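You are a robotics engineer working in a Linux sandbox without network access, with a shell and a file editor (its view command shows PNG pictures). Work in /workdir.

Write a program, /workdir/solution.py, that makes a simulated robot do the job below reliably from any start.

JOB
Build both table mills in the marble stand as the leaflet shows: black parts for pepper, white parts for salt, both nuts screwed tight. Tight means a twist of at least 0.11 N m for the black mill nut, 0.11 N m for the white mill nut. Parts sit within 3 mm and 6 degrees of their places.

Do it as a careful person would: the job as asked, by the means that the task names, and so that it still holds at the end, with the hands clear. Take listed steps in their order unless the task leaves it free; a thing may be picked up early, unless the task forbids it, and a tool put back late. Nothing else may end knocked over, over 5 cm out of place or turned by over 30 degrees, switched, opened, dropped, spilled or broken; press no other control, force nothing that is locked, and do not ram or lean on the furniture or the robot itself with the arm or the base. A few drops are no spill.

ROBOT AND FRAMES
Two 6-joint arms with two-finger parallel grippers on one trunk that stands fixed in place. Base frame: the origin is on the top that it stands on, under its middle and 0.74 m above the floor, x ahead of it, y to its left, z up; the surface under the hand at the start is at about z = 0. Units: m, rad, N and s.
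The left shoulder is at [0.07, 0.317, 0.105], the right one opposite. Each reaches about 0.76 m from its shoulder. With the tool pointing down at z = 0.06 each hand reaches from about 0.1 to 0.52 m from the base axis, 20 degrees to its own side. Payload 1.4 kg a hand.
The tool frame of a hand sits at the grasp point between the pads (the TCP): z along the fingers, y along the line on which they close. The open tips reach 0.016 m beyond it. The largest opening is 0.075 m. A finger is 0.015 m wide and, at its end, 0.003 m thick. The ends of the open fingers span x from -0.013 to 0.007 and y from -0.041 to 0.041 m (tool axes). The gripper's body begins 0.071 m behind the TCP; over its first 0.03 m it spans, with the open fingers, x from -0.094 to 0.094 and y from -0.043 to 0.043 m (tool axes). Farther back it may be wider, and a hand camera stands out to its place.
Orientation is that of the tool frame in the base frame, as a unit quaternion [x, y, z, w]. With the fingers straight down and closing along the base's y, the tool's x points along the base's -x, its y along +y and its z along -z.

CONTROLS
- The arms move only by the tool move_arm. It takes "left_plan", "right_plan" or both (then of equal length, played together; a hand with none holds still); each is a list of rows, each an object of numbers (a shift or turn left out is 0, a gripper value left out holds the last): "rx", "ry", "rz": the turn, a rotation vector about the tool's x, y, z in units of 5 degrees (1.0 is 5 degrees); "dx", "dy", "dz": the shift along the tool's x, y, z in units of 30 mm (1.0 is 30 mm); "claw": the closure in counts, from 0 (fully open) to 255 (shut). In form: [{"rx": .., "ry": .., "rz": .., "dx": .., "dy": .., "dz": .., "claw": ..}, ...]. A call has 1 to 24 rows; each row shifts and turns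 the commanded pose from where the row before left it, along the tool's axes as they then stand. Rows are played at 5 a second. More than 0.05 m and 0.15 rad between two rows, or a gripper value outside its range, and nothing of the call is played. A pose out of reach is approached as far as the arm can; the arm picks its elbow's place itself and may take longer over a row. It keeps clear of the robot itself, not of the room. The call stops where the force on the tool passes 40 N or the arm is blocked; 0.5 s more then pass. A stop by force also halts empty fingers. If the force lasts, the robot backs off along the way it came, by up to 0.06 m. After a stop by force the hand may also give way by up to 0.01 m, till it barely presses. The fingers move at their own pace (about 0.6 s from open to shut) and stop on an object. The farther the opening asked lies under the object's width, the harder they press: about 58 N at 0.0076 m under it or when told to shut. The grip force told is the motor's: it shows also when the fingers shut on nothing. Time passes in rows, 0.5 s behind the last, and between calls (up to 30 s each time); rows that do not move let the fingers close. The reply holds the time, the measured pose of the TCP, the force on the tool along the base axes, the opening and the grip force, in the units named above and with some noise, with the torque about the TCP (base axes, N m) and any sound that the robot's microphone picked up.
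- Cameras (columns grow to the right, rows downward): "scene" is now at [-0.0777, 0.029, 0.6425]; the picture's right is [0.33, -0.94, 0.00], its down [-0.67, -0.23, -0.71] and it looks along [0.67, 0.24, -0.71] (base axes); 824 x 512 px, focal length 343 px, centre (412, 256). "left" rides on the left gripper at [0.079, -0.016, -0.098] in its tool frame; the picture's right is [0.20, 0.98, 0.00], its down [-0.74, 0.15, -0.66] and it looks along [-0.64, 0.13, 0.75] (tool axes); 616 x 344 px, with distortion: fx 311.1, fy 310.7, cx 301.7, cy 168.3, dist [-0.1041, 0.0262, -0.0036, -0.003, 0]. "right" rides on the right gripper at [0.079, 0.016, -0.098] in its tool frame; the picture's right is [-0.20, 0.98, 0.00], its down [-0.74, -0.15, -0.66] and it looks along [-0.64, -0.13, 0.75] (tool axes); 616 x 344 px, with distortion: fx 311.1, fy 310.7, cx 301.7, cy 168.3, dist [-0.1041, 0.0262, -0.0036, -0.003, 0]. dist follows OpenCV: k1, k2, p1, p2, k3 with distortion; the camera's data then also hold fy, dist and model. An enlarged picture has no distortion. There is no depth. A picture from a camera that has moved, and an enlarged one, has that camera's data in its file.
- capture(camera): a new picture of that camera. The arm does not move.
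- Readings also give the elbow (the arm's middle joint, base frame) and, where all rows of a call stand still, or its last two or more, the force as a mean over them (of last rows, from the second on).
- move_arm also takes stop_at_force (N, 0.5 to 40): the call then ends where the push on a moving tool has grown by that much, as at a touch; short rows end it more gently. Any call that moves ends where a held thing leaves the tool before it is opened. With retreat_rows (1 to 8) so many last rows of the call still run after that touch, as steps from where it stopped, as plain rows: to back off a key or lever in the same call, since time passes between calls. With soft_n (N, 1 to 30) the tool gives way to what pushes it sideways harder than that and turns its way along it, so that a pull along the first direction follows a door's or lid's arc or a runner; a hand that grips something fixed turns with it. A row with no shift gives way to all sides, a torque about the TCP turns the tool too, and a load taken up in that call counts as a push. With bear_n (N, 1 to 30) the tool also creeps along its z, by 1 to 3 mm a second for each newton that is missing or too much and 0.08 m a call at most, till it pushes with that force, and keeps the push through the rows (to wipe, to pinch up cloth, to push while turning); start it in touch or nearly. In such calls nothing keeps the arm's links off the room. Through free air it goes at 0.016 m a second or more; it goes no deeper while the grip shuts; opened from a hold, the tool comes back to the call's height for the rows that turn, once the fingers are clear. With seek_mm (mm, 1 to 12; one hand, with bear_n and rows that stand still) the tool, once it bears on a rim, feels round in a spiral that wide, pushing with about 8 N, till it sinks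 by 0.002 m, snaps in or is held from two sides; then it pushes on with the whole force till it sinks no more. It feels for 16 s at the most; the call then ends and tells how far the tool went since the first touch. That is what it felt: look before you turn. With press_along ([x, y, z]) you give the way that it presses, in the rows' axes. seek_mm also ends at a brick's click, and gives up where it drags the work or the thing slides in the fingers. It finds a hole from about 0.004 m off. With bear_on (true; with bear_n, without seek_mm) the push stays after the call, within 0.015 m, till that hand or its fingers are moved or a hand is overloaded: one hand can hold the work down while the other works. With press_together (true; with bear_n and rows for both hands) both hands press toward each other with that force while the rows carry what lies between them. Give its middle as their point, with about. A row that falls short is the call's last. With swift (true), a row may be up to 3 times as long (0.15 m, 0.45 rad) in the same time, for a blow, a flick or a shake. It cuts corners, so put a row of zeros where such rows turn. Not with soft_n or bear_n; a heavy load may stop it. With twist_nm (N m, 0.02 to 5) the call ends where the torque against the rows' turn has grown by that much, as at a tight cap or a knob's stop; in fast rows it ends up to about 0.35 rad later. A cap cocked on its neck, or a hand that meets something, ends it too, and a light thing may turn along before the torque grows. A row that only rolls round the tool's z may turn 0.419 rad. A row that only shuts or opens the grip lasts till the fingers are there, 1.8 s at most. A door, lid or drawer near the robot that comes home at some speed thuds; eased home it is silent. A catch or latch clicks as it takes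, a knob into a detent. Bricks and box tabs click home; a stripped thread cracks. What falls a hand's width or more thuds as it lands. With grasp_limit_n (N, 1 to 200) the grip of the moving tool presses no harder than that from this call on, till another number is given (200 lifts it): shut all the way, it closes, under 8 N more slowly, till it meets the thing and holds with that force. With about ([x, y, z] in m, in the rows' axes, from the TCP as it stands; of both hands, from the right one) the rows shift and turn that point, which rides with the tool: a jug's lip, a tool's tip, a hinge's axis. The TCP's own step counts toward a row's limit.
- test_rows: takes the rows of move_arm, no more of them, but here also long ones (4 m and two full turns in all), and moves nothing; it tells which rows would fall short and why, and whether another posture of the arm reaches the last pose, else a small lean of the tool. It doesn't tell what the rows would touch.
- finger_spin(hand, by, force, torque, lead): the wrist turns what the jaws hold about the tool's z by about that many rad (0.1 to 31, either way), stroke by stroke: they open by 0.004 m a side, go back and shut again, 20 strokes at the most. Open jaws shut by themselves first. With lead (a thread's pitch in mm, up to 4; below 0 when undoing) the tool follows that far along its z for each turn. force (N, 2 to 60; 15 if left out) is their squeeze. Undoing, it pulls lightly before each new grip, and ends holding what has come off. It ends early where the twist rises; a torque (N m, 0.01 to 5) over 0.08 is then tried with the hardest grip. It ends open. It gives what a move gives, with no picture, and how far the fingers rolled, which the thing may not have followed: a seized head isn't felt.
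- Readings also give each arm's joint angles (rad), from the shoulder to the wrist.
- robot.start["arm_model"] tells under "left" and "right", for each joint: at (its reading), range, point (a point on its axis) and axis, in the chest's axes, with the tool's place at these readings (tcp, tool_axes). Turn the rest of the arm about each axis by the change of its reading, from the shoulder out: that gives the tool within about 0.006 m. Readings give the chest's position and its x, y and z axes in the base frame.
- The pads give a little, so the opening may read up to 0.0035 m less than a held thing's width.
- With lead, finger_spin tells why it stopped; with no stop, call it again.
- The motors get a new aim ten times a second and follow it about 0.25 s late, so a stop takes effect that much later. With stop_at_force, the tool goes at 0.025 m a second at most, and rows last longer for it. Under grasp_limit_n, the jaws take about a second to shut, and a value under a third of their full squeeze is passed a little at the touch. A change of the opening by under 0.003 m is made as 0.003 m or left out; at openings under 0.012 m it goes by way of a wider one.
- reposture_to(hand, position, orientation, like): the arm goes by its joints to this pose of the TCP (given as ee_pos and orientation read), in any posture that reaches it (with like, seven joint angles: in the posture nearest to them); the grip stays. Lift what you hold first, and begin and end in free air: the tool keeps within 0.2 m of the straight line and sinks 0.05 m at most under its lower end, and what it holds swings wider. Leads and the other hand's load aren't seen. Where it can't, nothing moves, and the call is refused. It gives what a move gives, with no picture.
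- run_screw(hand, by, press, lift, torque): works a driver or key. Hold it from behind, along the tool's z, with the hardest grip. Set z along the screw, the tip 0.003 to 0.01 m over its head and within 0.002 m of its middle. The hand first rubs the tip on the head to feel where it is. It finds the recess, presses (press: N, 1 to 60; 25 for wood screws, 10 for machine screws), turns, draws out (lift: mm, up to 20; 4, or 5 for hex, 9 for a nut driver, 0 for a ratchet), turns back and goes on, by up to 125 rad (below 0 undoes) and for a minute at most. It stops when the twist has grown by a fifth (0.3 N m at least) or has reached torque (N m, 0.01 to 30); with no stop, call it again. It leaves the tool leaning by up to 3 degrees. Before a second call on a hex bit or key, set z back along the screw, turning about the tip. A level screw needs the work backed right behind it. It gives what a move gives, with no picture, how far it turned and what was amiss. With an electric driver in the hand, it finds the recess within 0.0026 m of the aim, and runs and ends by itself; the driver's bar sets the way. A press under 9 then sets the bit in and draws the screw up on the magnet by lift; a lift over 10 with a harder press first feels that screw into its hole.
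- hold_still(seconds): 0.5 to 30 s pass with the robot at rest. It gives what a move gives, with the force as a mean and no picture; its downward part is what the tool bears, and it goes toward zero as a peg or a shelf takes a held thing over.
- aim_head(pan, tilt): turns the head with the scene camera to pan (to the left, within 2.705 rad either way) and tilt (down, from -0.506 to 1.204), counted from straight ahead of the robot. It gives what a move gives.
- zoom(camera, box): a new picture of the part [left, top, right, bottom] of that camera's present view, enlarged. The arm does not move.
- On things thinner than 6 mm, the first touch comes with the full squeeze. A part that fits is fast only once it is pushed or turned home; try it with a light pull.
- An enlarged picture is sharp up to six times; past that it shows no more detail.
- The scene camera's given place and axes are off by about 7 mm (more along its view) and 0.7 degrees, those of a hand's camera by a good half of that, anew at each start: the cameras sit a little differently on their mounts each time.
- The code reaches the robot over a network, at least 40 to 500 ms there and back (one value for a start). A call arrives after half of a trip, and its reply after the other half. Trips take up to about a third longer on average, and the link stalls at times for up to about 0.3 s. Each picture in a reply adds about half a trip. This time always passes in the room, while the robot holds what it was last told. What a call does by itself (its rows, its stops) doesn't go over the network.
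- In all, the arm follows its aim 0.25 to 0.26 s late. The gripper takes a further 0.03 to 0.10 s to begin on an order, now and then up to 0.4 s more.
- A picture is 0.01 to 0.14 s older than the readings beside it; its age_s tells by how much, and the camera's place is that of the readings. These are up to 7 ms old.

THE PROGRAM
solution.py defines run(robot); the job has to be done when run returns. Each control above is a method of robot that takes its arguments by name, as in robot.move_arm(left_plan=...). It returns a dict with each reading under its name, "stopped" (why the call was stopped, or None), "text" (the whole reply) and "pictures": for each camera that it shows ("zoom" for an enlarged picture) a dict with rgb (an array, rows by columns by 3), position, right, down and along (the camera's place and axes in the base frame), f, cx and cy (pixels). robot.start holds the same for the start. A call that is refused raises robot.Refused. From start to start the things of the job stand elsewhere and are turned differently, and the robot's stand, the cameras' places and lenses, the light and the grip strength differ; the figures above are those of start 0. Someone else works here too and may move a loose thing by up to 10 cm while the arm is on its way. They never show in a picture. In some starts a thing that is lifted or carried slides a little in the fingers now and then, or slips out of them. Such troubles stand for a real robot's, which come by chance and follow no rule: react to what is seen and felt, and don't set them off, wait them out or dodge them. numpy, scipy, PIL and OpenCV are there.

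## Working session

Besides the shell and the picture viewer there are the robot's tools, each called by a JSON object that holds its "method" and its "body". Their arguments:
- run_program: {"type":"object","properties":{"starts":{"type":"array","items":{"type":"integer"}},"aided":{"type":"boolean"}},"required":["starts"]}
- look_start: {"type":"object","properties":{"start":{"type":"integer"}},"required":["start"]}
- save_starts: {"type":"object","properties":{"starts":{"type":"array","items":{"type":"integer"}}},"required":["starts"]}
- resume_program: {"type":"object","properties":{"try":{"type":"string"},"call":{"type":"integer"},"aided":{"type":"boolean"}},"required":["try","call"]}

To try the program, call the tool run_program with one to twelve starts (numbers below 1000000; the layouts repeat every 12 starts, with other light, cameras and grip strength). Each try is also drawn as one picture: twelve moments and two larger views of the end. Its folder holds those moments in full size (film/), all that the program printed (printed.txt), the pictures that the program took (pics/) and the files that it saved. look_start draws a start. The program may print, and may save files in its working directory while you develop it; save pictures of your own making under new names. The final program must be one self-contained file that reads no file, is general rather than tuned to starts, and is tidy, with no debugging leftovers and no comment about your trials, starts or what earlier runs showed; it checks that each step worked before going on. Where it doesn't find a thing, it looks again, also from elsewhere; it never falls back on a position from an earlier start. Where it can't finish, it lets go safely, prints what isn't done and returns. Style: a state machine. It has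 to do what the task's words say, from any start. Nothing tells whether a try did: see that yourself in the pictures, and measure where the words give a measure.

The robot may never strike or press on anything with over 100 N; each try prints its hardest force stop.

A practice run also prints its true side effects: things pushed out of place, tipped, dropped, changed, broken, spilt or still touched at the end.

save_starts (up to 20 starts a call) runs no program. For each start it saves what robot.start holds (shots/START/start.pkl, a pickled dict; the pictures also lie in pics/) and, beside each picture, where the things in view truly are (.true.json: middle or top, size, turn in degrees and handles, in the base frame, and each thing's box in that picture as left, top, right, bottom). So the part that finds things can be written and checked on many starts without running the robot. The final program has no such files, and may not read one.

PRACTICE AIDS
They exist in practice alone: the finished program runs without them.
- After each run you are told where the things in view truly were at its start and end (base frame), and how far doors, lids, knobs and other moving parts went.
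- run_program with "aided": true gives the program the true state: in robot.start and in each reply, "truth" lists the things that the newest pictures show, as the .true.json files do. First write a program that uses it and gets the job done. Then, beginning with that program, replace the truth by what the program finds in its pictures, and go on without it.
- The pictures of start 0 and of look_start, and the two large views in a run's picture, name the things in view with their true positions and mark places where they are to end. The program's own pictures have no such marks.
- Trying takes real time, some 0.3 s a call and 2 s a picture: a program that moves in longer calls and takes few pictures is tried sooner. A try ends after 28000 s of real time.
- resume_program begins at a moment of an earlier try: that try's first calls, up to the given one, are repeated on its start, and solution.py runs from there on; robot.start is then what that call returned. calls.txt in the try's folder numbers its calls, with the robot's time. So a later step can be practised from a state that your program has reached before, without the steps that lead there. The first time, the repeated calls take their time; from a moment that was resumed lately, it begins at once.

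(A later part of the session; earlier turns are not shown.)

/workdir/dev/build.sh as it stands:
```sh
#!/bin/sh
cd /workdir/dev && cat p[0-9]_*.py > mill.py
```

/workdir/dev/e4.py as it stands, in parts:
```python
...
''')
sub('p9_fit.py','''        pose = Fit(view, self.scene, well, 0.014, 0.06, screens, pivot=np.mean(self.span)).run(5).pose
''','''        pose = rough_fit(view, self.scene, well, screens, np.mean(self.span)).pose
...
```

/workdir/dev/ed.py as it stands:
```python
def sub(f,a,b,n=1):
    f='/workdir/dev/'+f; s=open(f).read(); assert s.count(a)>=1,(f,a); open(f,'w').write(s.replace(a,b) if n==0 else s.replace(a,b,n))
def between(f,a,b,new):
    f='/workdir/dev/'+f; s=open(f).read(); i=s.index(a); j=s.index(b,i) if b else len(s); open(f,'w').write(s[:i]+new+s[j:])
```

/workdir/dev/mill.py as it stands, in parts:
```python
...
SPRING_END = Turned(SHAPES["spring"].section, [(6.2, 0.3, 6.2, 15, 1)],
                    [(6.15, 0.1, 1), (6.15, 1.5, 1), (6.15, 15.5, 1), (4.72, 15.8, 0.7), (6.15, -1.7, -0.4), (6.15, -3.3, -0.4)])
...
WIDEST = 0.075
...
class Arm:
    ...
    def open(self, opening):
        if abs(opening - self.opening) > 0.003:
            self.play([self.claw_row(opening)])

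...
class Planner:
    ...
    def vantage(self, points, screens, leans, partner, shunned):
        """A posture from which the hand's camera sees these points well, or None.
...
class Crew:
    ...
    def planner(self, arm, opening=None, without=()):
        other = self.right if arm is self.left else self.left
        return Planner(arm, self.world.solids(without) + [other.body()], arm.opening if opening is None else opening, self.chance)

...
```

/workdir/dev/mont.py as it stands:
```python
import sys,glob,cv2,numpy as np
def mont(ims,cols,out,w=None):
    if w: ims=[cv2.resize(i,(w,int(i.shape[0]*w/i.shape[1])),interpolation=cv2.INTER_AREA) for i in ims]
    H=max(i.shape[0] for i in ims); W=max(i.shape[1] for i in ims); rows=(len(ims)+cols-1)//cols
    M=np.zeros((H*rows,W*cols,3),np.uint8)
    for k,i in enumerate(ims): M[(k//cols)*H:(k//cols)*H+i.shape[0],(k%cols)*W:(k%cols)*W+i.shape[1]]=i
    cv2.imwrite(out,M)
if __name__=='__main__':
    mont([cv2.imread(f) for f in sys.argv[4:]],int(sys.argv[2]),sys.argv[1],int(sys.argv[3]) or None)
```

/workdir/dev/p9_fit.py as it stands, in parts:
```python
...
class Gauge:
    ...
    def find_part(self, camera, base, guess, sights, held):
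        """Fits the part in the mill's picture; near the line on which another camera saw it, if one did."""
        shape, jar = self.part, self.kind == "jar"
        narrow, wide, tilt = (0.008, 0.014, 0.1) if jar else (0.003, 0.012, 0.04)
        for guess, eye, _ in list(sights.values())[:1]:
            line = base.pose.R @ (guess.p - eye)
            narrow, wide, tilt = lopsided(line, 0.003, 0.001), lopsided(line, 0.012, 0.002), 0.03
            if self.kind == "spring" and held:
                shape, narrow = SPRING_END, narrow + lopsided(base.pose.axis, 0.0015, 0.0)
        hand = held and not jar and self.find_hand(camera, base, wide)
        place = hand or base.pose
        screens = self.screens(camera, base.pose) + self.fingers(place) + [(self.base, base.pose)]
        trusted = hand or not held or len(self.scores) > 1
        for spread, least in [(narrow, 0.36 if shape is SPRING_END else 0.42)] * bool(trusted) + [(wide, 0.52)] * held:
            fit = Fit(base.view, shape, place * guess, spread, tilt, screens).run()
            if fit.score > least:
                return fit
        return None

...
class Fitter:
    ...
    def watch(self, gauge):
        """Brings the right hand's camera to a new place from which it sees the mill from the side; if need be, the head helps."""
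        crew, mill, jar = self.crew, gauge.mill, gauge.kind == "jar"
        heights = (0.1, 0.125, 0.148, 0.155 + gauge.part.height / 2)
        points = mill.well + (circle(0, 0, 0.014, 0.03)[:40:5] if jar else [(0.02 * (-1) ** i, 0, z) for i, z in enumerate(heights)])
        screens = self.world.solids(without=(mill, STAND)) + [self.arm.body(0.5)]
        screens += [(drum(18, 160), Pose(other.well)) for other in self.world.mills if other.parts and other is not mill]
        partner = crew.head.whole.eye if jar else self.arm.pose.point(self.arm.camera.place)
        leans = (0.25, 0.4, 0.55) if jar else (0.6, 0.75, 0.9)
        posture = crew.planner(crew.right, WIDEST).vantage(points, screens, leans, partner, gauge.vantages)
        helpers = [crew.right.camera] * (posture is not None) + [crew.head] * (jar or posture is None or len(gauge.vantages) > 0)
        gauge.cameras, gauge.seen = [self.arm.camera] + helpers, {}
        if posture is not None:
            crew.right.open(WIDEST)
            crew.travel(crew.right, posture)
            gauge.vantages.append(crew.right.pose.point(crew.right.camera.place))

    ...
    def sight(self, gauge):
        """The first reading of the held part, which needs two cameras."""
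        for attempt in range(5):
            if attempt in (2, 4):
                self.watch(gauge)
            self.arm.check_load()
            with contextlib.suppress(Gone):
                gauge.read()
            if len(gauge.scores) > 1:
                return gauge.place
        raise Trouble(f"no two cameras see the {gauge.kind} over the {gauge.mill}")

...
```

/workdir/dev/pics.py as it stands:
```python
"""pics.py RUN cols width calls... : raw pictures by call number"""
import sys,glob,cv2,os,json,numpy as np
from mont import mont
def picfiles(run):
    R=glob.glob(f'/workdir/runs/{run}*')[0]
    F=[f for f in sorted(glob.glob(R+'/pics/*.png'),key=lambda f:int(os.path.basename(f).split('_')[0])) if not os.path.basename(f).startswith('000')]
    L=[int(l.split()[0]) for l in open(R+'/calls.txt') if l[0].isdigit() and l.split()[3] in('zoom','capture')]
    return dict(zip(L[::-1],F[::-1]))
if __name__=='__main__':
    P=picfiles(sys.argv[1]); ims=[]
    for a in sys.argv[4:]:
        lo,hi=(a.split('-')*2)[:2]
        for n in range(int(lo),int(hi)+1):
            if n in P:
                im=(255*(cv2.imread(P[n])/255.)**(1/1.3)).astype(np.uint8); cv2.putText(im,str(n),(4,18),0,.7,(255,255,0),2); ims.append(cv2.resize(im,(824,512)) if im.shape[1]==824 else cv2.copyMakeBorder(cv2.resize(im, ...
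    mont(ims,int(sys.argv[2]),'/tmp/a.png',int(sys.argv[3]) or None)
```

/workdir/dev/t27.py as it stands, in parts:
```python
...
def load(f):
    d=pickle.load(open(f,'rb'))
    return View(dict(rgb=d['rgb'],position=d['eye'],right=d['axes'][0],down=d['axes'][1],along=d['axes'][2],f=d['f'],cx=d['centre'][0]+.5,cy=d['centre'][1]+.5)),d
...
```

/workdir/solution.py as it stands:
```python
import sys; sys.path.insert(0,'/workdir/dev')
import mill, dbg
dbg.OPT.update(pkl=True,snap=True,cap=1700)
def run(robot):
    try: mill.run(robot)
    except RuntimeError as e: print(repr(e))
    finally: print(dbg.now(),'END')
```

{"method": "run_program", "body": {"starts": [2,9,10], "aided": true}}

```text
start 2: the program ran to its end; ended at 1043 s after 1244 calls; force stops 0; side effects: none; picture: runs/025_start2/film.png
truly, at the start (base frame, m): marble mill stand middle [0.304, 0.42, 0.013], turned -92.0 degrees; peppercorn jar middle [0.406, 0.322, 0.074], turned -6.0 degrees; mill spring middle [0.357, 0.159, 0.008], turned -17.0 degrees; black grinding ring middle [0.275, 0.624, 0.012], turned -71.0 degrees; black grinding cone middle [0.127, 0.495, 0.01], turned -115.0 degrees; steel mill crown middle [0.31, 0.053, 0.025], turned -144.0 degrees; rock salt jar middle [0.137, -0.029, 0.074], turned 165.0 degrees; mill spring middle [0.56, 0.514, 0.008], turned 93.0 degrees; white grinding ring middle [0.35, 0.582, 0.012], turned -179.0 degrees; white grinding cone middle [0.393, 0.078, 0.01], turned -159.0 degrees; steel mill crown middle [0.338, 0.236, 0.025], turned 138.0 degrees; white mill nut middle [0.414, 0.225, 0.009], turned 76.0 degrees; red crossbar middle [0.35, -0.25, 0.021], turned 0.0 degrees; black thumb nut middle [0.415, -0.38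, 0.009], turned -180.0 degrees; bar rest middle [0.35, -0.205, 0.007], turned 0.0 degrees; funnel bridge middle [0.35, -0.165, 0.018], turned 0.0 degrees
truly, at the end (base frame, m): marble mill stand middle [0.304, 0.42, 0.013], turned -92.0 degrees; peppercorn jar middle [0.185, 0.569, 0.074], turned 85.0 degrees; mill spring middle [0.357, 0.159, 0.008], turned -17.0 degrees; black grinding ring middle [0.275, 0.624, 0.012], turned -71.0 degrees; black grinding cone middle [0.127, 0.495, 0.01], turned -115.0 degrees; steel mill crown middle [0.31, 0.053, 0.025], turned -144.0 degrees; rock salt jar middle [0.137, -0.029, 0.074], turned 165.0 degrees; mill spring middle [0.56, 0.514, 0.008], turned 93.0 degrees; white grinding ring middle [0.35, 0.582, 0.012], turned -179.0 degrees; white grinding cone middle [0.393, 0.078, 0.01], turned -159.0 degrees; steel mill crown middle [0.338, 0.236, 0.025], turned 138.0 degrees; white mill nut middle [0.414, 0.225, 0.009], turned 76.0 degrees
ps0.85 sps0.63L cob0.82 rib0.92 nub0.61L
[1135 t928 cpu299] DELIVER
    watch 1136 ['left', 'scene'] 0
      grip 1137 [37.3 -0.3 80.3] -> [37.7 -0.3 80.6] [-0.5  0.  -0.9] w 0.0502 0.72
      grip 1141 [37.7 -0.3 80.6] -> [37.8 -0.4 80.6] [-0.5  0.  -0.9] w 0.0502 0.72
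    watch 1142 ['left', 'scene'] 0
      grip 1143 [37.8 -0.4 80.6] -> [37.8 -0.6 80.5] [-0.5  0.  -0.9] w 0.0502 0.73
      grip 1147 [37.8 -0.6 80.5] -> [37.9 -0.6 80.6] [-0.5  0.  -0.9] w 0.0502 0.72
    watch 1148 ['left', 'scene'] 0
      grip 1149 [37.9 -0.6 80.6] -> [38.  -0.7 80.5] [-0.5  0.  -0.9] w 0.0502 0.72
      1152 G [ 1.4 -7.8 27.9] 1.5 true [ 1.1 -9.7 30.   3. ]  s[ -0.8 -10.9  32.8]0.89/0.54 e[-0.2 -2.1 37.4]
fit_in: no two cameras see the jar over the pepper mill
[1152 t945 cpu302] RECOVER
[1153 t955 cpu302] SURVEY
    stand [305.  420.5] -92.0 lack [('jar', 'black')] clutter 12 crs0.84 crs0.85 jaw0.91 cow0.82 nuw0.94 riw0.97 sps0.85 sps0.63L cob0.82 rib0.92 nub0.61L
[1172 t955 cpu307] DELIVER
      stop 1175 row 6 : the force on the tool chan [ 0.5 -1.1 -0.1]
[1177 t977 cpu307] SURVEY
    stand [305.1 420.5] -92.0 lack [('spring', 'steel')] clutter 9 crs0.84 jab0.76 crs0.82 jaw0.91 cow0.82 nuw0.94 cob0.82 rib0.93 riw0.98 sps0.85 nub0.61L
[1206 t981 cpu314] PICK left black jar [245.1 171.2  74. ]  lean 0.53 side 0.0 open 0.075
    recog 1209 jar+1.0:0.78/0.85 jar+1.0:0.76/0.84 pale 0.34 det 0.34 off [ -4.2 -12.5   9.3]
      look 1212 0.78 [ 37.    1.4 118.3]
      look 1214 0.78 [37.6  0.  93.2]
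      look 1216 0.76 [36.1  0.7 81.2]
      grip 1219 [36.1  0.  81.2] -> [35.5  0.3 80.6] [-0.5 -0.  -0.9] w 0.0502 0.74
[1219 t1014 cpu315] DELIVER
    watch 1220 ['left', 'scene'] 0
      grip 1221 [35.5  0.3 80.6] -> [35.6  0.8 80.2] [-0.5 -0.  -0.9] w 0.0502 0.75
      grip 1225 [35.6  0.8 80.2] -> [35.7  0.8 80. ] [-0.5 -0.  -0.9] w 0.0502 0.74
    watch 1226 ['left', 'scene'] 0
      grip 1227 [35.7  0.8 80. ] -> [35.7  0.8 80. ] [-0.5 -0.  -0.9] w 0.0502 0.74
      grip 1231 [35.7  0.8 80. ] -> [35.6  0.8 79.9] [-0.5 -0.  -0.9] w 0.0502 0.75
    watch 1232 ['left', 'scene'] 0
      grip 1233 [35.6  0.8 79.9] -> [35.6  0.9 79.9] [-0.5 -0.  -0.9] w 0.0502 0.75
fit_in: no two cameras see the jar over the pepper mill
[1236 t1018 cpu318] GIVE_UP
      stop 1241 row 6 : the force on the tool chan [-0.5 -0.3 -0.2]
not done: the pepper mill lacks its jar, spring, ring, cone, crown, nut
not done: the salt mill lacks its jar, spring, ring, cone, crown, nut
[1244 t1043 cpu318] END

start 9: the program ran to its end; ended at 1217 s after 1123 calls; force stops 0; side effects: none; picture: runs/025_start9/film.png
truly, at the start (base frame, m): marble mill stand middle [0.33, 0.273, 0.013], turned -87.0 degrees; peppercorn jar middle [0.365, 0.026, 0.074], turned -91.0 degrees; mill spring middle [0.532, 0.458, 0.008], turned 140.0 degrees; steel mill crown middle [0.494, -0.123, 0.025], turned -122.0 degrees; rock salt jar middle [0.219, 0.049, 0.074], turned -175.0 degrees; mill spring middle [0.391, 0.133, 0.008], turned 48.0 degrees; white grinding cone middle [0.223, 0.119, 0.01], turned 154.0 degrees; steel mill crown middle [0.11, -0.091, 0.025], turned 122.0 degrees; black mill nut middle [0.287, 0.121, 0.009], turned 44.0 degrees; white mill nut middle [0.116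, 0.209, 0.009], turned -85.0 degrees; funnel bridge middle [0.35, -0.265, 0.018], turned 0.0 degrees; red crossbar middle [0.35, -0.35, 0.021], turned 0.0 degrees; bar rest middle [0.35, -0.305, 0.007], turned 0.0 degrees; black thumb nut middle [0.415, -0.48, 0.009], turned -180.0 degrees; leaflet middle [0.577, 0.147, 0.133], turned -89.0 degrees; mill parts board middle [0.195, 0.285, 0.01], turned -90.0 degrees
truly, at the end (base frame, m): marble mill stand middle [0.331, 0.273, 0.013], turned -88.0 degrees; peppercorn jar middle [0.338, 0.329, 0.086], turned -120.0 degrees; steel mill crown middle [0.342, 0.218, 0.127], turned -117.0 degrees; rock salt jar middle [0.342, 0.218, 0.086], turned -129.0 degrees; mill spring middle [0.342, 0.218, 0.116], turned -15.0 degrees; steel mill crown middle [0.338, 0.329, 0.127], turned 175.0 degrees; black mill nut middle [0.338, 0.329, 0.16], turned 53.0 degrees; white mill nut middle [0.124, 0.25, 0.009], turned -76.0 degrees
efused 1048 left [104.6 214.3  22.3]
    refused 1049 right [120.5 193.4  22.9]
    refused 1050 right [111.1 193.3  22.2]
    refused 1051 right [119.4 200.5  22.2]
    refused 1052 right [118.1 196.9  24.5]
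    refused 1053 right [112.  197.5  21.7]
    refused 1054 left [114.6 216.5  20.9]
    refused 1055 right [122.9 198.1  23.5]
    refused 1056 right [116.2 197.4  24. ]
    refused 1057 left [116.2 218.6  20.3]
    refused 1058 left [115.3 212.1  23.8]
    refused 1059 right [118.4 196.8  25.7]
[1061 t1143 cpu168] PICK right white nut [116.  209.8   8.5]  lean 0.12 side 0.42 open 0.03
    shove white nut [27.5 47.6  0. ]
    recog 1064 nut+1.0:0.87/0.89 nut+1.0:0.87/0.88 nut-1.0:0.64/0.65 cone+1.0:0.47/0.46 pale 2.57 det 0.54 off [-11.6   9.1  16.2]
[1069 t1159 cpu169] SURVEY
    stand [331.7 274.1] -87.0 lack [] clutter 8 nuw0.92
    refused 1085 left [121.5 253.4  21.5]
    refused 1086 left [120.9 251.3  23.2]
[1088 t1172 cpu172] PICK right white nut [124.6 250.8   8.5]  lean -0.39 side 0.42 open 0.038
    recog 1092 nut+1.0:0.87/0.89 nut+1.0:0.87/0.88 nut-1.0:0.62/0.61 cone+1.0:0.52/0.50 pale 2.49 det 0.55 off [-12.4   8.2  17. ]
    refused 1093 right [114.3 250.3  41.3]
    refused 1097 left [120.5 251.7  23. ]
[1098 t1185 cpu173] PICK left white nut [124.6 250.8   8.5]  lean -0.26 side 0.3 open 0.038
    recog 1101 nut+1.0:0.87/0.88 nut+1.0:0.86/0.88 nut-1.0:0.60/0.59 cone+1.0:0.45/0.41 pale 2.72 det 0.54 off [ -8.9 -11.1   1.3]
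    refused 1102 left [117.9 235.7  25.4]
    refused 1105 left [123.1 254.4  21.4]
    refused 1106 left [119.  250.9  23.6]
[1107 t1196 cpu174] PICK left white nut [124.6 250.8   8.5]  lean -0.12 side 0.39 open 0.038
    recog 1110 nut+1.0:0.90/0.92 nut+1.0:0.90/0.92 nut-1.0:0.63/0.62 cone+1.0:0.43/0.41 pale 2.79 det 0.55 off [-11.8 -11.2   0.8]
    refused 1111 left [112.5 234.5  26.2]
    refused 1114 left [124.1 251.6  23. ]
    refused 1115 left [119.9 250.4  24. ]
    refused 1116 left [119.8 251.5  23.1]
[1117 t1206 cpu175] PICK left white nut [124.6 250.8   8.5]  lean -0.27 side 0.29 open 0.038
    recog 1120 nut+1.0:0.88/0.89 nut+1.0:0.88/0.89 nut-1.0:0.58/0.57 ring+1.0:0.44/0.46 pale 2.59 det 0.57 off [ -8.8 -11.1   1.2]
    refused 1121 left [117.8 235.7  25.1]
[1121 t1211 cpu175] GIVE_UP
   ! 1122 ['left hand out of reach, approached as far as the arm can: row 3 (row 3: joint 4 at its end (1 is at the shoulder); short by 0.007 m and 0.0 rad)']
not done: the salt mill lacks its nut
[1123 t1217 cpu175] END

start 10: the program ran to its end; ended at 1247 s after 1018 calls; force stops 0; side effects: none; picture: runs/025_start10/film.png
truly, at the start (base frame, m): marble mill stand middle [0.38, 0.301, 0.013], turned -89.0 degrees; peppercorn jar middle [0.246, 0.042, 0.074], turned -123.0 degrees; mill spring middle [0.461, 0.28, 0.008], turned 32.0 degrees; black grinding ring middle [0.478, 0.346, 0.012], turned -82.0 degrees; black grinding cone middle [0.223, 0.517, 0.01], turned 115.0 degrees; steel mill crown middle [0.484, -0.071, 0.025], turned 144.0 degrees; rock salt jar middle [0.38, 0.129, 0.074], turned 36.0 degrees; white grinding ring middle [0.506, 0.484, 0.012], turned -66.0 degrees; white grinding cone middle [0.355, 0.521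, 0.01], turned -179.0 degrees; steel mill crown middle [0.373, 0.031, 0.025], turned 41.0 degrees; black mill nut middle [0.46, 0.017, 0.009], turned -135.0 degrees; white mill nut middle [0.284, 0.132, 0.009], turned -8.0 degrees; red crossbar middle [0.4, -0.3, 0.021], turned 0.0 degrees; bar rest middle [0.4, -0.255, 0.007], turned 0.0 degrees; funnel bridge middle [0.4, -0.215, 0.018], turned 0.0 degrees; black thumb nut middle [0.465, -0.43, 0.009], turned -180.0 degrees
truly, at the end (base frame, m): marble mill stand middle [0.38, 0.301, 0.013], turned -89.0 degrees; peppercorn jar middle [0.388, 0.357, 0.086], turned -17.0 degrees; mill spring middle [0.39, 0.247, 0.116], turned -134.0 degrees; black grinding ring middle [0.388, 0.358, 0.12], turned -98.0 degrees; steel mill crown middle [0.389, 0.248, 0.127], turned -63.0 degrees; rock salt jar middle [0.39, 0.248, 0.086], turned 171.0 degrees; white grinding ring middle [0.39, 0.247, 0.12], turned 34.0 degrees; white grinding cone middle [0.39, 0.248, 0.134], turned -88.0 degrees; steel mill crown middle [0.388, 0.357, 0.127], turned 147.0 degrees; black mill nut middle [0.388, 0.357, 0.16], turned -17.0 degrees; white mill nut middle [0.39, 0.248, 0.16], turned 161.0 degrees
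.2   0.1 141.7]0.78/0.73
    stroke 965 141.9 0 False 1.59 [-1.7  1.2 -1. ] [-0.02, -0.01, -0.02] [('b', 0.0, -17.0), ('w', 230.0, -127.0)]
      966 G [  0.   -0.  141.6] 0.1 true [  0.    0.  141.5   0.    0. ]  l[ -0.   -0.1 141.7]0.79/0.76
    stroke 967 141.63 0 False 1.59 [-1.1  0.5 -1.5] [-0.02, 0.01, -0.04] [('b', 0.0, -17.0), ('w', 160.0, -146.0)]
      968 G [  0.1  -0.2 141.3] 0.1 true [  0.    0.  141.5   0.    0. ]  l[ -0.2  -0.6 141.7]0.79/0.73
    stroke 970 141.3 0 False 1.59 [-1.2  0.7 -0.8] [-0.03, -0.02, -0.02] [('b', 0.0, -17.0), ('w', 80.0, -155.0)]
      971 G [  0.1  -0.2 141.1] 0.3 true [  0.    0.  141.5   0.    0. ]  l[ -0.1  -0.5 141.3]0.79/0.69
    stroke 974 141.06 13 0 1.59 [-1.   0.2  3.8] [-0.1, -0.09, 0.01] [('b', 0.0, -17.0), ('w', 18.0, -179.0)]
      977 G [  0.2  -0.3 140.9] 0.1 true [  0.    0.  140.5   0.    0. ]  l[ -0.   -0.7 141.2]0.79/0.68
    stroke 981 140.85 13 0 1.58 [-2.2 -1.   2.5] [-0.09, -0.07, 0.03] [('b', 0.0, -17.0), ('w', 287.0, -180.0)]
      984 G [  0.2  -0.4 140.6] 0.1 true [  0.    0.  140.5   0.    0. ]  l[ -0.1  -0.9 141. ]0.79/0.70
      986 G [  0.3  -0.3 140.5] 0.1 true [  0.    0.  140.5   0.    0. ]  l[ -0.1  -0.9 141. ]0.79/0.68
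    stroke 989 140.52 14 0 1.58 [-1.9 -0.4  2. ] [-0.08, -0.08, 0.01] [('b', 0.0, -17.0), ('w', 196.0, 180.0)]
      992 G [  0.3  -0.4 140.3] 0.2 true [  0.    0.  140.5   0.    0. ]  l[ -0.3  -1.  141. ]0.78/0.66
    stroke 996 140.33 14 0 1.59 [-1.9 -0.1  3.1] [-0.11, -0.12, 0.03] [('b', 0.0, -17.0), ('w', 106.0, 179.0)]
      999 G [  0.3  -0.4 140. ] 0.1 true [  0.    0.  140.5   0.    0. ]  l[ -0.3  -1.1 140.7]0.78/0.66
      stop 1001 row 14 : the torque grew by the am [-0.3  0.2  2.6]
    stroke 1001 140.02 15 0 0.61 [-0.3  0.2  2.6] [0.05, -0.08, 0.03] [('b', 0.0, -17.0), ('w', 16.0, 178.0)]
      1004 G [  0.3  -0.4 140.3] 1.0 true [  0.    0.  139.5   0.    0. ]  l[  0.8  -0.3 140. ]0.80/0.66
      stop 1007 row 8 : the torque grew by the amo [-2.  -0.2  0.9]
    stroke 1007 140.27 15 1 0.08 [-2.  -0.2  0.9] [0.06, -0.05, -0.04] [('b', 0.0, -17.0), ('w', 353.0, 170.0)]
      1010 G [  0.4  -0.5 140.3] 0.9 true [  0.    0.  139.5   0.    0. ]  l[  0.8  -0.4 140.1]0.78/0.63
      stop 1012 row 8 : the torque grew by the amo [-0.8 -0.1  0.5]
    stroke 1012 140.35 15 2 0.08 [-0.8 -0.1  0.5] [0.05, -0.04, -0.04] [('b', 0.0, -17.0), ('w', 351.0, 170.0)]
the nut of the salt mill is tight
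[1016 t1246 cpu150] INSPECT
both mills are built
[1018 t1246 cpu151] END
```

```bash
cd /workdir/dev; python sm.py 025_start9; python sm.py 025_start10; sed -n 1,32p ../runs/025_start2/printed.txt | cut -c1-170
```

```text
025_start9 jap:o/6e1.1 jas:o/6e0.6 spp:oxxxxo/11e1.2 sps:oo/8e2.7 rip:xxo/9e0.8 S337 ris:o/7e0.8 cop:oxo/8e1.1 cos:oo/6e0.2 crp:oxo/11e0.3 crs:xoo/12e0.8 nup:o/6e0.4 tight(20+1.5,1.5,1.5,1.5,.46,.43,.06,.07 h140.02) R R R R R R R R R R R R R R R R R R R R R R R R R R R R R R R R R R R R R R R R R R R R R R R R R R R R R R R R R R R R R R R R R R R R R R R R R R R R R R R R R R R R R R R R R R R R R R R R R R R R R R R R R R R R R R R R R R R R R R R R R R R R R R R R 
   @1061  shove white nut [27.5 47.6  0. ]
   R R R R R R R R R R R R 
   ! 1122 ['left hand out of reach, approached as far as the arm can: row 3 (row 3: joint 4 at its end 
   @1121  not done: the salt mill lacks its nut
   [1123 t1217 cpu175] END
025_start10 
   @56  watch 69 ['left', 'right', 'scene'] 2
   @56  watch 80 ['left', 'right', 'scene'] 3
   @56  fit_in: no two cameras see the jar over the pepper mill
   @110  watch 123 ['left', 'right', 'scene'] 2
   jap:o/16e2.2 jas:o/8e1.6 
   @226  pick: the steel spring was lost from sight
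   spp:oo/6e0.9 sps:oo/7e1.3 rip:xxo/10e1.3 ris:o/7e1.0 cop:oo/7e1.3 cos:oo/9e0.4 crp:oo/8e1.0 crs:oxxo/10e1.0 nup:o/6e0.9 tight(27+1.6,1.5,1.5,1.5,.23,.23 h139.89) nus:o/7e0.6 tight(22+1.5,1.5,1.5,1.5,.61,.08,.08 h140.35) 
   @1016  both mills are built
   [1018 t1246 cpu151] END
[2 t0 cpu0] WAKE
[15 t19 cpu1] SURVEY
    stand [305.  420.5] -92.0 lack [('nut', 'black'), ('spring', 'steel')] clutter 9 crs0.83 crs0.85 jaw0.91 cow0.82 nuw0.94 cob0.82 rib0.94 riw0.97 sps0.86 jab0.70
[53 t19 cpu18] PICK left black jar [407.6 323.3  74. ]  lean 0.53 side 0.0 open 0.075
    recog 56 jar+1.0:0.79/0.87 jar+1.0:0.79/0.87 pale 0.45 det 0.72 off [ 3.9 -0.6  7.5]
      look 59 0.77 [ 38.   -0.7 116.5]
      look 61 0.77 [38.3  1.9 92.4]
      look 63 0.80 [37.6  0.6 81.4]
      look 65 0.78 [34.5  0.9 80.8]
      look 67 0.77 [36.7 -0.5 81.1]
      grip 70 [36.7 -0.  81.1] -> [37.7 -0.2 82.1] [-0.5  0.  -0.9] w 0.0496 0.74
[70 t68 cpu19] DELIVER
    watch 71 ['left', 'scene'] 0
      grip 72 [37.7 -0.2 82.1] -> [37.9 -0.1 82.5] [-0.5  0.  -0.9] w 0.0496 0.71
      grip 76 [37.9 -0.1 82.5] -> [37.8 -0.1 82.6] [-0.5  0.  -0.9] w 0.0496 0.71
    watch 77 ['left', 'scene'] 0
      grip 78 [37.8 -0.1 82.6] -> [37.8 -0.  82.6] [-0.5  0.  -0.9] w 0.0496 0.71
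      grip 82 [37.8 -0.  82.6] -> [37.8 -0.  82.5] [-0.5  0.  -0.9] w 0.0496 0.71
    watch 83 ['left', 'scene'] 0
      grip 84 [37.8 -0.  82.5] -> [37.8 -0.  82.5] [-0.5  0.  -0.9] w 0.0496 0.7
fit_in: no two cameras see the jar over the pepper mill
[87 t72 cpu22] RECOVER
[88 t81 cpu22] SURVEY
    stand [305.1 420.5] -92.0 lack [('jar', 'black'), ('nut', 'black'), ('spring', 'steel')] clutter 11 crs0.84 crs0.85 jaw0.91 cow0.83 nuw0.94 riw0.95 sps0.85 cob0.82 ri
[120 t81 cpu33] DELIVER
    watch 121 ['left', 'scene'] 0
      grip 122 [37.8 -0.  82.5] -> [37.9 -0.3 82.8] [-0.5  0.  -0.9] w 0.0496 0.72
      grip 126 [37.9 -0.3 82.8] -> [37.9 -0.3 82.9] [-0.5  0.  -0.9] w 0.0496 0.71
    watch 127 ['left', 'scene'] 0
      grip 128 [37.9 -0.3 82.9] -> [37.8 -0.3 83. ] [-0.5  0.  -0.9] w 0.0496 0.72
      grip 132 [37.8 -0.3 83. ] -> [37.7 -0.2 83.1] [-0.5  0.  -0.9] w 0.0496 0.72
    watch 133 ['left', 'scene'] 0
```

```bash
cd /workdir/dev; cat ovs.py | head -20; grep -n ' G \[' ../runs/021_start2/printed.txt | head -8 | cut -c1-150;  grep -n ' G \[' ../runs/025_start10/printed.txt | head -16 | cut -c1-170; ls ../runs/025_start2/ov | sed -n 12,30p | tr '\n' ' '
```

```text
import sys,glob,cv2,os
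from mont import mont
run,cols,w=sys.argv[1],int(sys.argv[2]),int(sys.argv[3]); sel=[]
F=sorted(glob.glob(f'/workdir/runs/{run}*/ov/*.jpg'),key=lambda f:int(f.split('_')[-1][:-4]))
for a in sys.argv[4:]:
    lo,hi=(a.split('-')*2)[:2]
    sel+=[f for f in F if int(lo)<=int(os.path.basename(f)[:4])<=int(hi)]
mont([cv2.imread(f) for f in sel],cols,'/tmp/a.png',w or None)
14:      76 G [ 1.3 -5.6 32.8] 0.1 true [ 0.1 -8.7 35.   2. ]  s[-1.5 -9.7 38.3]0.88/0.45 e[-0.   0.7 43. ]
16:      79 G [ 1.  -2.1 24.7] 1.4 true [-0.9 -5.7 29.   2. ]  s[-0.8 -4.3 28.8]0.90/0.64 e[ 0.2 -2.1 25.7]
18:      82 G [ 0.5  0.5 20. ] 1.7 true [-0.9 -2.7 24.   2. ]  s[-1.  -1.3 23.1]0.90/0.63 e[-0.2  0.5 20. ]
20:      85 G [ 0.1  0.2 19.6] 0.9 true [-1.9 -2.7 23.   1. ]  s[-1.5 -1.6 22.4]0.91/0.62 e[ 1.1 -0.7 19.9]
22:      88 G [ 0.4  0.4 11.1] 1.2 true [-1.9 -3.7 14.   1. ]  s[-0.  -0.3 11.9]0.90/0.56 e[-0.8  0.8 10.1]
24:      92 G [-0.2  0.3  0.8] 0.4 true [ 0.1 -0.7  0.   0. ]  s[ 0.7  1.3 -0.4]0.89/0.74
37:      122 G [-8.1 -6.  28.4] 4.0 true [-8.1 -6.8 29.   4. ]  r[-8.  -8.1 29.9]0.91/0.65 s[-8.5 -6.4 28.8]0.74/0.76 e[-6.7 -3.3 35.6]
39:      126 G [ 0.8 -1.3 21.7] 1.5 true [ 0.9 -1.8 22.   1. ]  r[ 0.6 -2.4 22.9]0.90/0.78 s[ 0.4 -1.8 22.6]0.82/0.79 e[ 0.3 -0.6 22.2]
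13:      65 G [ 0.2 -0.9 39.8] 2.5 true [-0.  -1.1 40.   2. ]  r[-0.1 -1.6 40.9]0.96/0.71 s nopart e[-1.2 -1.9 38.9]
15:      68 G [ 0.4 -0.6 40. ] 3.1 true [-0.  -1.1 40.   2. ]  r[-0.  -1.7 41. ]0.95/0.69 s nopart e[ 0.2 -0.9 39.8]
18:      76 G [ 0.3 -0.7 40.3] 3.1 true [-0.  -1.1 40.   2. ]  r[-0.7 -2.3 41.4]0.97/0.62 s nopart e[ 0.6 -0.6 40.1]
20:      79 G [-0.  -0.9 40.7] 3.1 true [-0.  -1.1 40.   2. ]  r[-1.  -2.5 41.6]0.97/0.63 s nopart e[ 0.3 -0.7 40.3]
23:      87 G [ 0.8 -1.1 40.7] 3.2 true [-0.  -1.1 40.   2. ]  r[ 0.6 -2.1 41.4]0.94/0.63 s nopart e[-0.  -0.9 40.8]
30:      119 G [ 1.1  0.  39.4] 1.6 true [-0.  -0.1 40.   2. ]  r[ 0.8 -1.2 40.8]0.94/0.66 s nopart e[-1.2 -0.6 38.5]
32:      122 G [ 1.2  0.4 39.5] 2.4 true [-0.  -0.1 40.   2. ]  r[ 0.9 -0.8 40.6]0.93/0.71 s nopart e[ 1.1  0.  39.4]
35:      130 G [ 0.4  0.4 40. ] 2.8 true [-0.  -0.1 40.   2. ]  r[-1.3 -2.1 41.5]0.96/0.59 s nopart e[ 1.3  0.4 39.5]
37:      133 G [-0.   1.  40.5] 2.8 true [-0.  -0.1 40.   2. ]  r[-1.7 -2.  41.6]0.96/0.59 s[-0.   1.3 40. ]0.49/0.53 e[ 0.4  0.4 40. ]
39:      137 G [ 0.3  1.3 23.5] 1.3 true [-0.  -0.1 24.   1. ]  r[-0.6 -0.1 24.3]0.94/0.65 s[-0.2  1.2 23.8]0.53/0.52 e[-0.2 -0.6 24.6]
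41:      141 G [ 1.3  1.2 22.6] 0.9 true [-0.  -1.1 23.   1. ]  r[ 0.3 -0.4 23.7]0.95/0.69 s[ 0.5  0.8 23.1]0.54/0.53 e[ 0.9  0.8 22.9]
43:      145 G [-0.5  0.8 18.1] 1.1 true [-2.  -1.1 19.   1. ]  r[-1.4 -0.7 19. ]0.93/0.67 s[-1.2  0.4 18.5]0.55/0.48 e[-0.5  0.5 18.4]
45:      149 G [ 0.3  1.7 18.3] 0.2 true [-1.  -0.1 19.   1. ]  r[-0.6  0.4 19.1]0.93/0.68 s[-0.4  1.1 18.7]0.54/0.49 e[ 0.2  1.6 18.3]
47:      153 G [ 0.3  0.8 18.4] 0.3 true [-1.  -1.1 19.   1. ]  r[-0.5 -0.5 19. ]0.93/0.68 s[-0.3  0.4 18.6]0.54/0.49 e[ 0.1  1.1 18.1]
49:      157 G [ 0.2 -0.2 10. ] 0.3 true [-1.  -2.1 10.   2. ]  r[0.5 0.1 9.3]0.91/0.69 s[ 0.1 -0.2  9.2]0.53/0.46 e[ 0.8 -0.7  9.1]
51:      162 G [1.1 0.4 1. ] 0.8 true [ 1.  -0.1  0.   0. ]  r[2.  1.3 0.1]0.89/0.71 s[1.3 0.6 0.3]0.51/0.69
0067_5.pkl 0070_6.jpg 0070_6.pkl 0072_7.jpg 0072_7.pkl 0075_8.jpg 0075_8.pkl 0076_9.jpg 0076_9.pkl 0077_10.jpg 0077_10.pkl 0078_11.jpg 0078_11.pkl 0081_12.jpg 0081_12.pkl 0082_13.jpg 0082_13.pkl 0083_14.jpg 0083_14.pkl 
```

```bash
cd /workdir/dev; python - <<'EOF'
import cv2,glob
from mont import mont
from pics import picfiles
P=picfiles('025_start2'); Q=picfiles('025_start10')
f=lambda p:cv2.resize(cv2.imread(p),(616,382))
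ims=[f(P[72]),f(P[73]),f(glob.glob('../runs/025_start2/ov/0075_*.jpg')[0]),f(Q[59]),f(Q[63]),f(glob.glob('../runs/025_start10/ov/0065_*.jpg')[-1])]
mont(ims,3,'/tmp/a.png',None)
EOF
```

```text
(no output)
```

View /tmp/a.png

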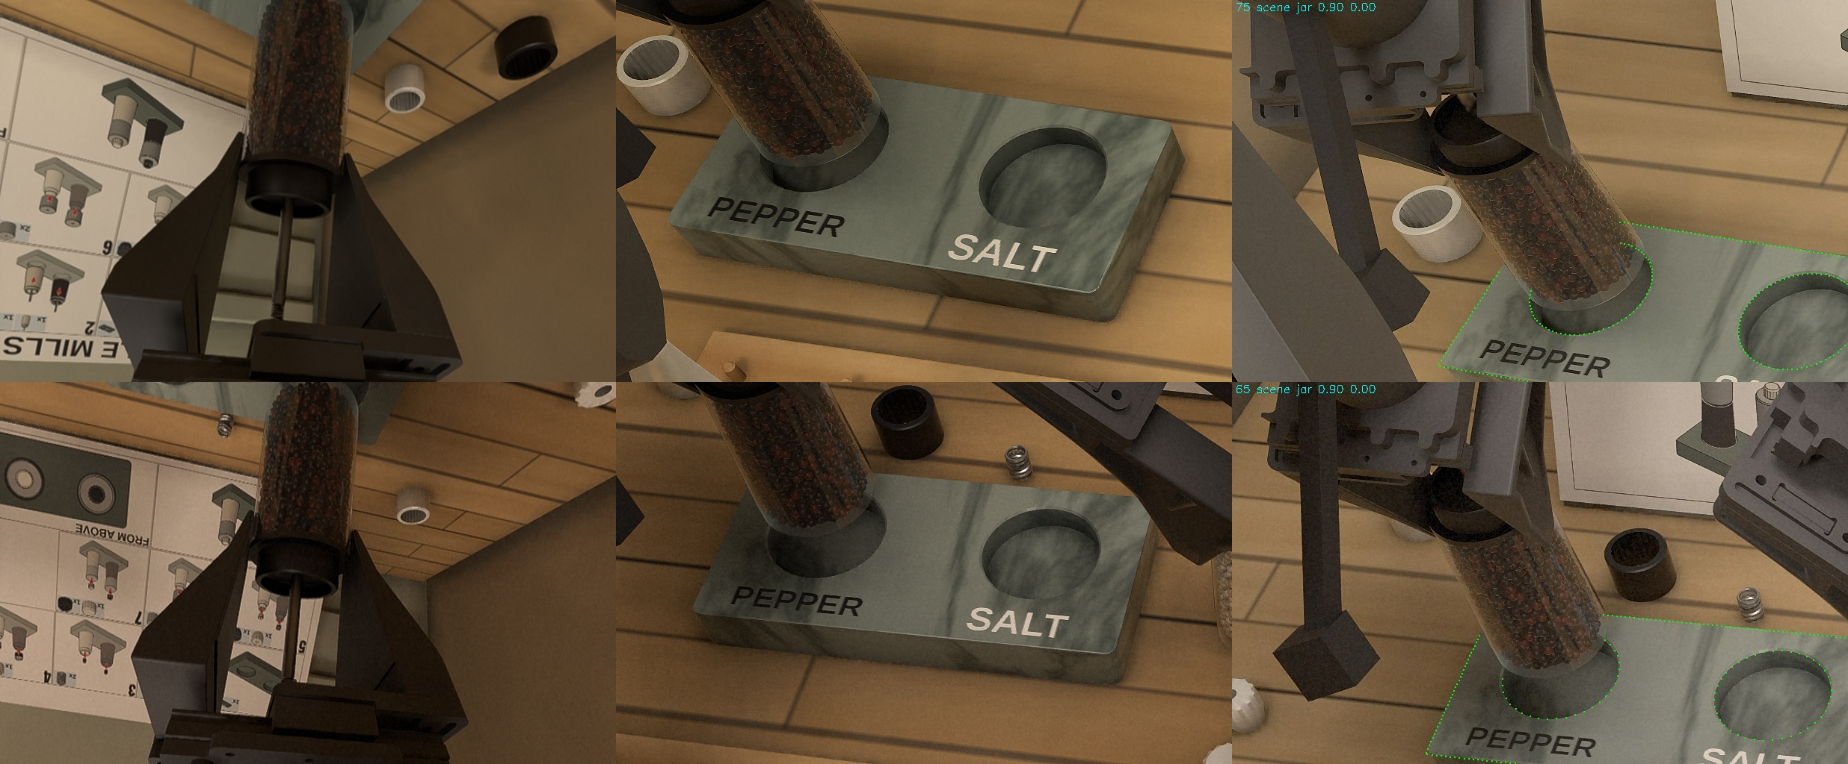

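```bash
cd /workdir/dev; python - <<'EOF'
from ed import *
sub('p9_fit.py','''        trusted = hand or not held or len(self.scores) > 1
        for spread, least in [(narrow, 0.36 if shape is SPRING_END else 0.42)] * bool(trusted) + [(wide, 0.52)] * held:''',
'''        trusted = hand or jar or not held or len(self.scores) > 1
        for spread, least in [(narrow, 0.36 if held and (jar or shape is SPRING_END) else 0.42)] * bool(trusted) + [(wide, 0.52)] * held:''')
sub('p9_fit.py','''"""The first reading of the held part, which needs two cameras."""''','''"""The first reading of the held part; one that goes onto a shaft needs two cameras."""''')
sub('p9_fit.py','''            if len(gauge.scores) > 1:
                return gauge.place''','''            if len(gauge.scores) > (gauge.kind != "jar"):
                return gauge.place''')
sub('p9_fit.py','''        leans = (0.25, 0.4, 0.55) if jar else (0.6, 0.75, 0.9)
        posture = crew.planner(crew.right, WIDEST).vantage(points, screens, leans, partner, gauge.vantages)
''','''        for leans in ((0.25, 0.4, 0.55), (0.6, 0.75, 0.9))[not jar:]:
            posture = crew.planner(crew.right, WIDEST).vantage(points, screens, leans, partner, gauge.vantages)
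            if posture is not None:
                break
''')
EOF
sh build.sh; ls x*.py exp* 2>/dev/null; cat t22.py | head -40; ls ../runs/022_start9 ../runs/023_start2 ../runs/024_start2; head -c 900 ../runs/023_start2/printed.txt; cat ../runs/024_start2/solution.py 2>/dev/null | head -40
```

```text
exp_aided1.py
import pickle,re,numpy as np
from mill import *
np.set_printoptions(precision=3,suppress=True,linewidth=170)
D=pickle.load(open('/workdir/runs/022_start9/self.pkl','rb'))
Q=np.array([d[0] for d in D]); room=np.array([d[1] for d in D])
def lastbad(t):
    m=re.search(r'short: row ([\d, ]+)',t); return bool(m) and '5' in m.group(1)
bad=np.array([lastbad(d[2]) for d in D]); body=np.array(['meet' in d[2] for d in D])
print(len(D),bad.sum(),(bad&body).sum(), set(re.sub(r'[-\d.]+','',d[2].split(';')[0]) for d in D))
ch=Chain(1)
for lo in np.arange(-.02,.04,.004):
    s=(room>=lo)&(room<lo+.004); print(round(lo,3),s.sum(),bad[s].sum())
from scipy.optimize import minimize
hb=ch.hand_balls(.075)
C,Rr=ch.balls(Q,hb)
nh=len(hb)
names=['tip']*6+['fin']*20+['palm']*12+['motor']*3+['stalk','stalk2','cam']+['j6a','j6b','knuckle','elbow','f1','f2','f3','u3','u2','u1','sh']
print(len(names),C.shape)
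p,R,(sh,el,kn,wr),pin=ch.links(Q)
def seg(P,a,b):
    d=b-a; t=np.clip(np.sum((P-a[:,None])*d[:,None],-1)/np.sum(d*d,-1)[:,None],0,1); return norm(P-a[:,None]-t[...,None]*d[:,None])
H=C[:,:nh+3]; r=Rr[:nh+3]
base=np.tile(ch.base,(len(Q),1))
G={'col':seg(H,base,base+UP*.07)-r,'sh':norm(H-sh[:,None])-r,'up':seg(H,sh,el)-r,'plate':np.array([World.BODY[1][0].gap(World.BODY[1][1],h) for h in H])-r}
groups=sorted(set(names[:nh+3])); N=np.array(names[:nh+3])
F={(k,g):G[k][:,N==g].min(1) for k in G for g in groups}
# greedy rules: threshold below which all are bad
left=bad.copy()
for it in range(12):
    best=max(F,key=lambda k:(left&(F[k]<np.sort(F[k][~bad])[1])).sum())
    th=np.sort(F[best][~bad])[1]; hit=left&(F[best]<th)
    print(best,round(th,4),hit.sum()); left&=~hit
print(left.sum())
ahead=np.c_[np.cos(Q[:,0]),np.sin(Q[:,0]),0*Q[:,0]]
gi={g:(N==g) for g in groups}
def gap(x):
    rr=r+x[7]*gi['tip']+x[8]*gi['palm']+x[9]*(gi['cam'])+x[10]*(gi['stalk']|gi['stalk2'])+x[12]*gi['motor']
    g1=norm(H-(base+ahead*x[0]+UP*x[1])[:,None])-x[2]
    g2=np.maximum(norm((H-base[:,None])[...,:2])-x[3],H[...,2]-x[4])
    g3=G['up']+r-x[5]
../runs/022_start9:
calls.txt
film
film.png
pics
printed.txt
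self.pkl
solution.py

../runs/023_start2:
calls.txt
film
film.png
pics
printed.txt
self.pkl
solution.py

../runs/024_start2:
calls.txt
film
film.png
pics
printed.txt
self.pkl
solution.py
(0.124, 0.389, 0.012) 0.054
-0.40 |xxx      xxxxxxooooxxxxooooxxxxxxxxx|
-0.25 |xxx      xxxxxxxoooxxxxxxoxxxxxxxxxx|
-0.10 |xx       xxxxxxxxooxxxxxxxxxxxxxxxxx|
 0.05 |x          xxxxxxxxxxxxxxxxxxxxxxxxx|
 0.20 |            xxxxxxxxxxxxxxxxxxxxxxxx|
 0.35 |              xxxxxxxxxxxxxxxxxxxx  |
 0.50 |               xxxxxxxxxxxxxxxxxx   |
 0.65 |                 xxxx      xxxx     |
(0.124, 0.389, 0.012) 0.0
-0.40 |xxx      xxxxooooooxxxxooooooooooxxx|
-0.25 |xxx      xxxxooooooxxxxxxooooooooxxx|
-0.10 |xx       xxxxooooooxxxxxxxoooooooxxx|
 0.05 |x          xxooooooxxxxxxxoooooxxxxx|
 0.20 |            xxoooxxxxxxxxxxoxxxxxoox|
 0.35 |              oxxxxxxxxxxxxxxxxxoo  |
 0.50 |               xxxxxxxxxxxxxxxxxo   |
 0.65 |                 xxxx      xxxx     |
(0.124, 0.354, 0.005) 0.046
-0.40 |x       xxxxxxxxxxxxxxxxxxxxxxxxxxxx|
-0.25 |x       xxxxxxxxxxxxxxxxxxxxxxxxxxxx|
-0.10 | import sys; sys.path.insert(0,'/workdir/dev')
import mill, pickle, numpy as np, re
from mill import *
def run(robot):
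    crew=Crew(robot); crew.wake(); rng=np.random.default_rng(2)
    data=[]
    for arm,op,N in ((crew.left,.038,700),(crew.left,0.,300),(crew.right,.038,150)):
        arm.open(op); hb=arm.chain.hand_balls(op); n=0
        if arm is crew.right:
            crew.left.sweep([crew.left.posture,PARK+vec(1.0,0,0,0,0,0)])
        for it in range(200000):
            spot=vec(.124,.354,.008 if op else .017)+rng.normal(0,.004,3)*vec(1,1,0)
            yaw,lean,side=rng.uniform((-np.pi,-.9,-.9),(np.pi,1.1,.9))
            R=pointing(yaw,lean)@rot(vec(side,0,0)); g=tips_at(spot,R)
            q,s=arm.chain.solve(g.p,g.R)
            if s<0.03: continue
            c,r=arm.chain.balls(q,hb)
            if (c[6:,2]-r[6:]).min()<-.002: continue
            if op and abs(R[2,1])>.5: continue
            if clearance(World.BODY,c[None,:-2],r[:-2])[0]<-0.002: continue
            q0=arm.posture
            poses=[arm.pose]+[Pose(*arm.chain.links(q0+(q-q0)*t)[:2]) for t in (.2,.4,.6,.8,.9,1)]
            t=robot.test_rows(**{arm.name+'_plan':arm.rows(poses)})['text']
            m=re.search(r'short: row ([\d, ]+)',t); bad=bool(m) and '6' in m.group(1)
            data.append((q,op,bad,t,arm.name,spot,yaw,lean,side)); n+=1
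            if n>=N: break
        print(arm.name,op,n,it,sum(not d[2] for d in data[-n:]))
    pickle.dump(data,open('self.pkl','wb'))
```

```bash
cd /workdir/dev; tail -n +40 t22.py; cat t23.py | head -50; python - <<'EOF'
import pickle,re,collections
for r in('022_start9','023_start2','024_start2'):
    D=pickle.load(open(f'/workdir/runs/{r}/self.pkl','rb'))
    print(r,len(D),[type(x).__name__ for x in D[0]])
    print(collections.Counter(re.sub(r'[-\d.]+','',next(x for x in d if isinstance(x,str)))[:150] for d in D).most_common(6))
EOF
```

```text
    g3=G['up']+r-x[5]
    g4=G['plate']+r-x[6]
    return np.stack([(g-rr).min(1) for g in(g1,g2,g3,g4)])
def loss(x): 
    g=gap(x/1000).min(0)/.002; return np.logaddexp(0,np.where(bad,g,-g)).clip(0,6).mean()
x0=np.array([20,95,48,50,70,38,4,0,0,0,0,0,0.])
res=minimize(loss,x0,method='Powell',options=dict(xtol=.1,ftol=1e-3)); res=minimize(loss,res.x,method='Nelder-Mead',options=dict(maxfev=2500))
print(res.x,res.fun); g=gap(res.x/1000)
for lo in np.arange(-.02,.02,.003):
    s=(g.min(0)>=lo)&(g.min(0)<lo+.003); print(round(lo,3),s.sum(),bad[s].sum(),np.bincount(g.argmin(0)[s],minlength=4))
import pickle,numpy as np,cv2
D=pickle.load(open('/workdir/runs/024_start2/self.pkl','rb'))
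for name,op in(('left',.038),('left',0.),('right',.038)):
    A=np.array([(*d[6:9],d[2],*d[5][:2]) for d in D if d[4]==name and d[1]==op]); ok=A[A[:,3]==0]
    print(name,op,len(A),len(ok))
    s=ok[np.argsort(np.abs(ok[:,2]))][:14]
    print(np.round(s[:,[0,1,2,4,5]],3))
    for lo in np.arange(0,.9,.1):
        m=(np.abs(A[:,2])>=lo)&(np.abs(A[:,2])<lo+.1); print(round(lo,1),m.sum(),(A[m,3]==0).sum(),end=' | ')
    print()
022_start9 900 ['ndarray', 'float64', 'str']
[('every row is in reach', 503), ("left hand would fall short: row  (row : the arm would meet the robot's body; short by  m and  rad; no clear posture reaches the last pose from here; i", 152), ("left hand would fall short: row ,  (row : the arm would meet the robot's body; short by  m and  rad; no clear posture reaches the last pose from here;", 100), ("left hand would fall short: row ,  (row : the arm would meet the robot's body; short by  m and  rad; no clear posture reaches the last pose from here)", 78), ("left hand would fall short: row  (row : the arm would meet the robot's body; short by  m and  rad; no clear posture reaches the last pose from here)", 38), ("left hand would fall short: row , ,  (row : the arm would meet the robot's body; short by  m and  rad; no clear posture reaches the last pose from her", 25)]
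023_start2 830 ['ndarray', 'float', 'bool', 'str']
[("left hand would fall short: row  (row : the arm would meet the robot's body; short by  m and  rad; no clear posture reaches the last pose from here; i", 271), ("left hand would fall short: row ,  (row : the arm would meet the robot's body; short by  m and  rad; no clear posture reaches the last pose from here)", 171), ("left hand would fall short: row  (row : the arm would meet the robot's body; short by  m and  rad; no clear posture reaches the last pose from here)", 151), ("left hand would fall short: row ,  (row : the arm would meet the robot's body; short by  m and  rad; no clear posture reaches the last pose from here;", 95), ('every row is in reach', 88), ("left hand would fall short: row , ,  (row : the arm would meet the robot's body; short by  m and  rad; no clear posture reaches the last pose from her", 50)]
024_start2 1009 ['ndarray', 'float', 'bool', 'str', 'str', 'ndarray', 'float64', 'float64', 'float64']
[('every row is in reach', 578), ("left hand would fall short: row  (row : the arm would meet the robot's body; short by  m and  rad; no clear posture reaches the last pose from here; i", 365), ("left hand would fall short: row  (row : the arm would meet the robot's body; short by  m and  rad; no clear posture reaches the last pose from here)", 51), ("left hand would fall short: row  (row : the arm would meet the robot's body; short by  m and  rad; another posture of the arm reaches the last pose)", 9), ("left hand would fall short: row ,  (row : the arm would meet the robot's body; short by  m and  rad; no clear posture reaches the last pose from here)", 3), ("left hand would fall short: row ,  (row : the arm would meet the robot's body; short by  m and  rad; no clear posture reaches the last pose from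 here;", 2)]
```

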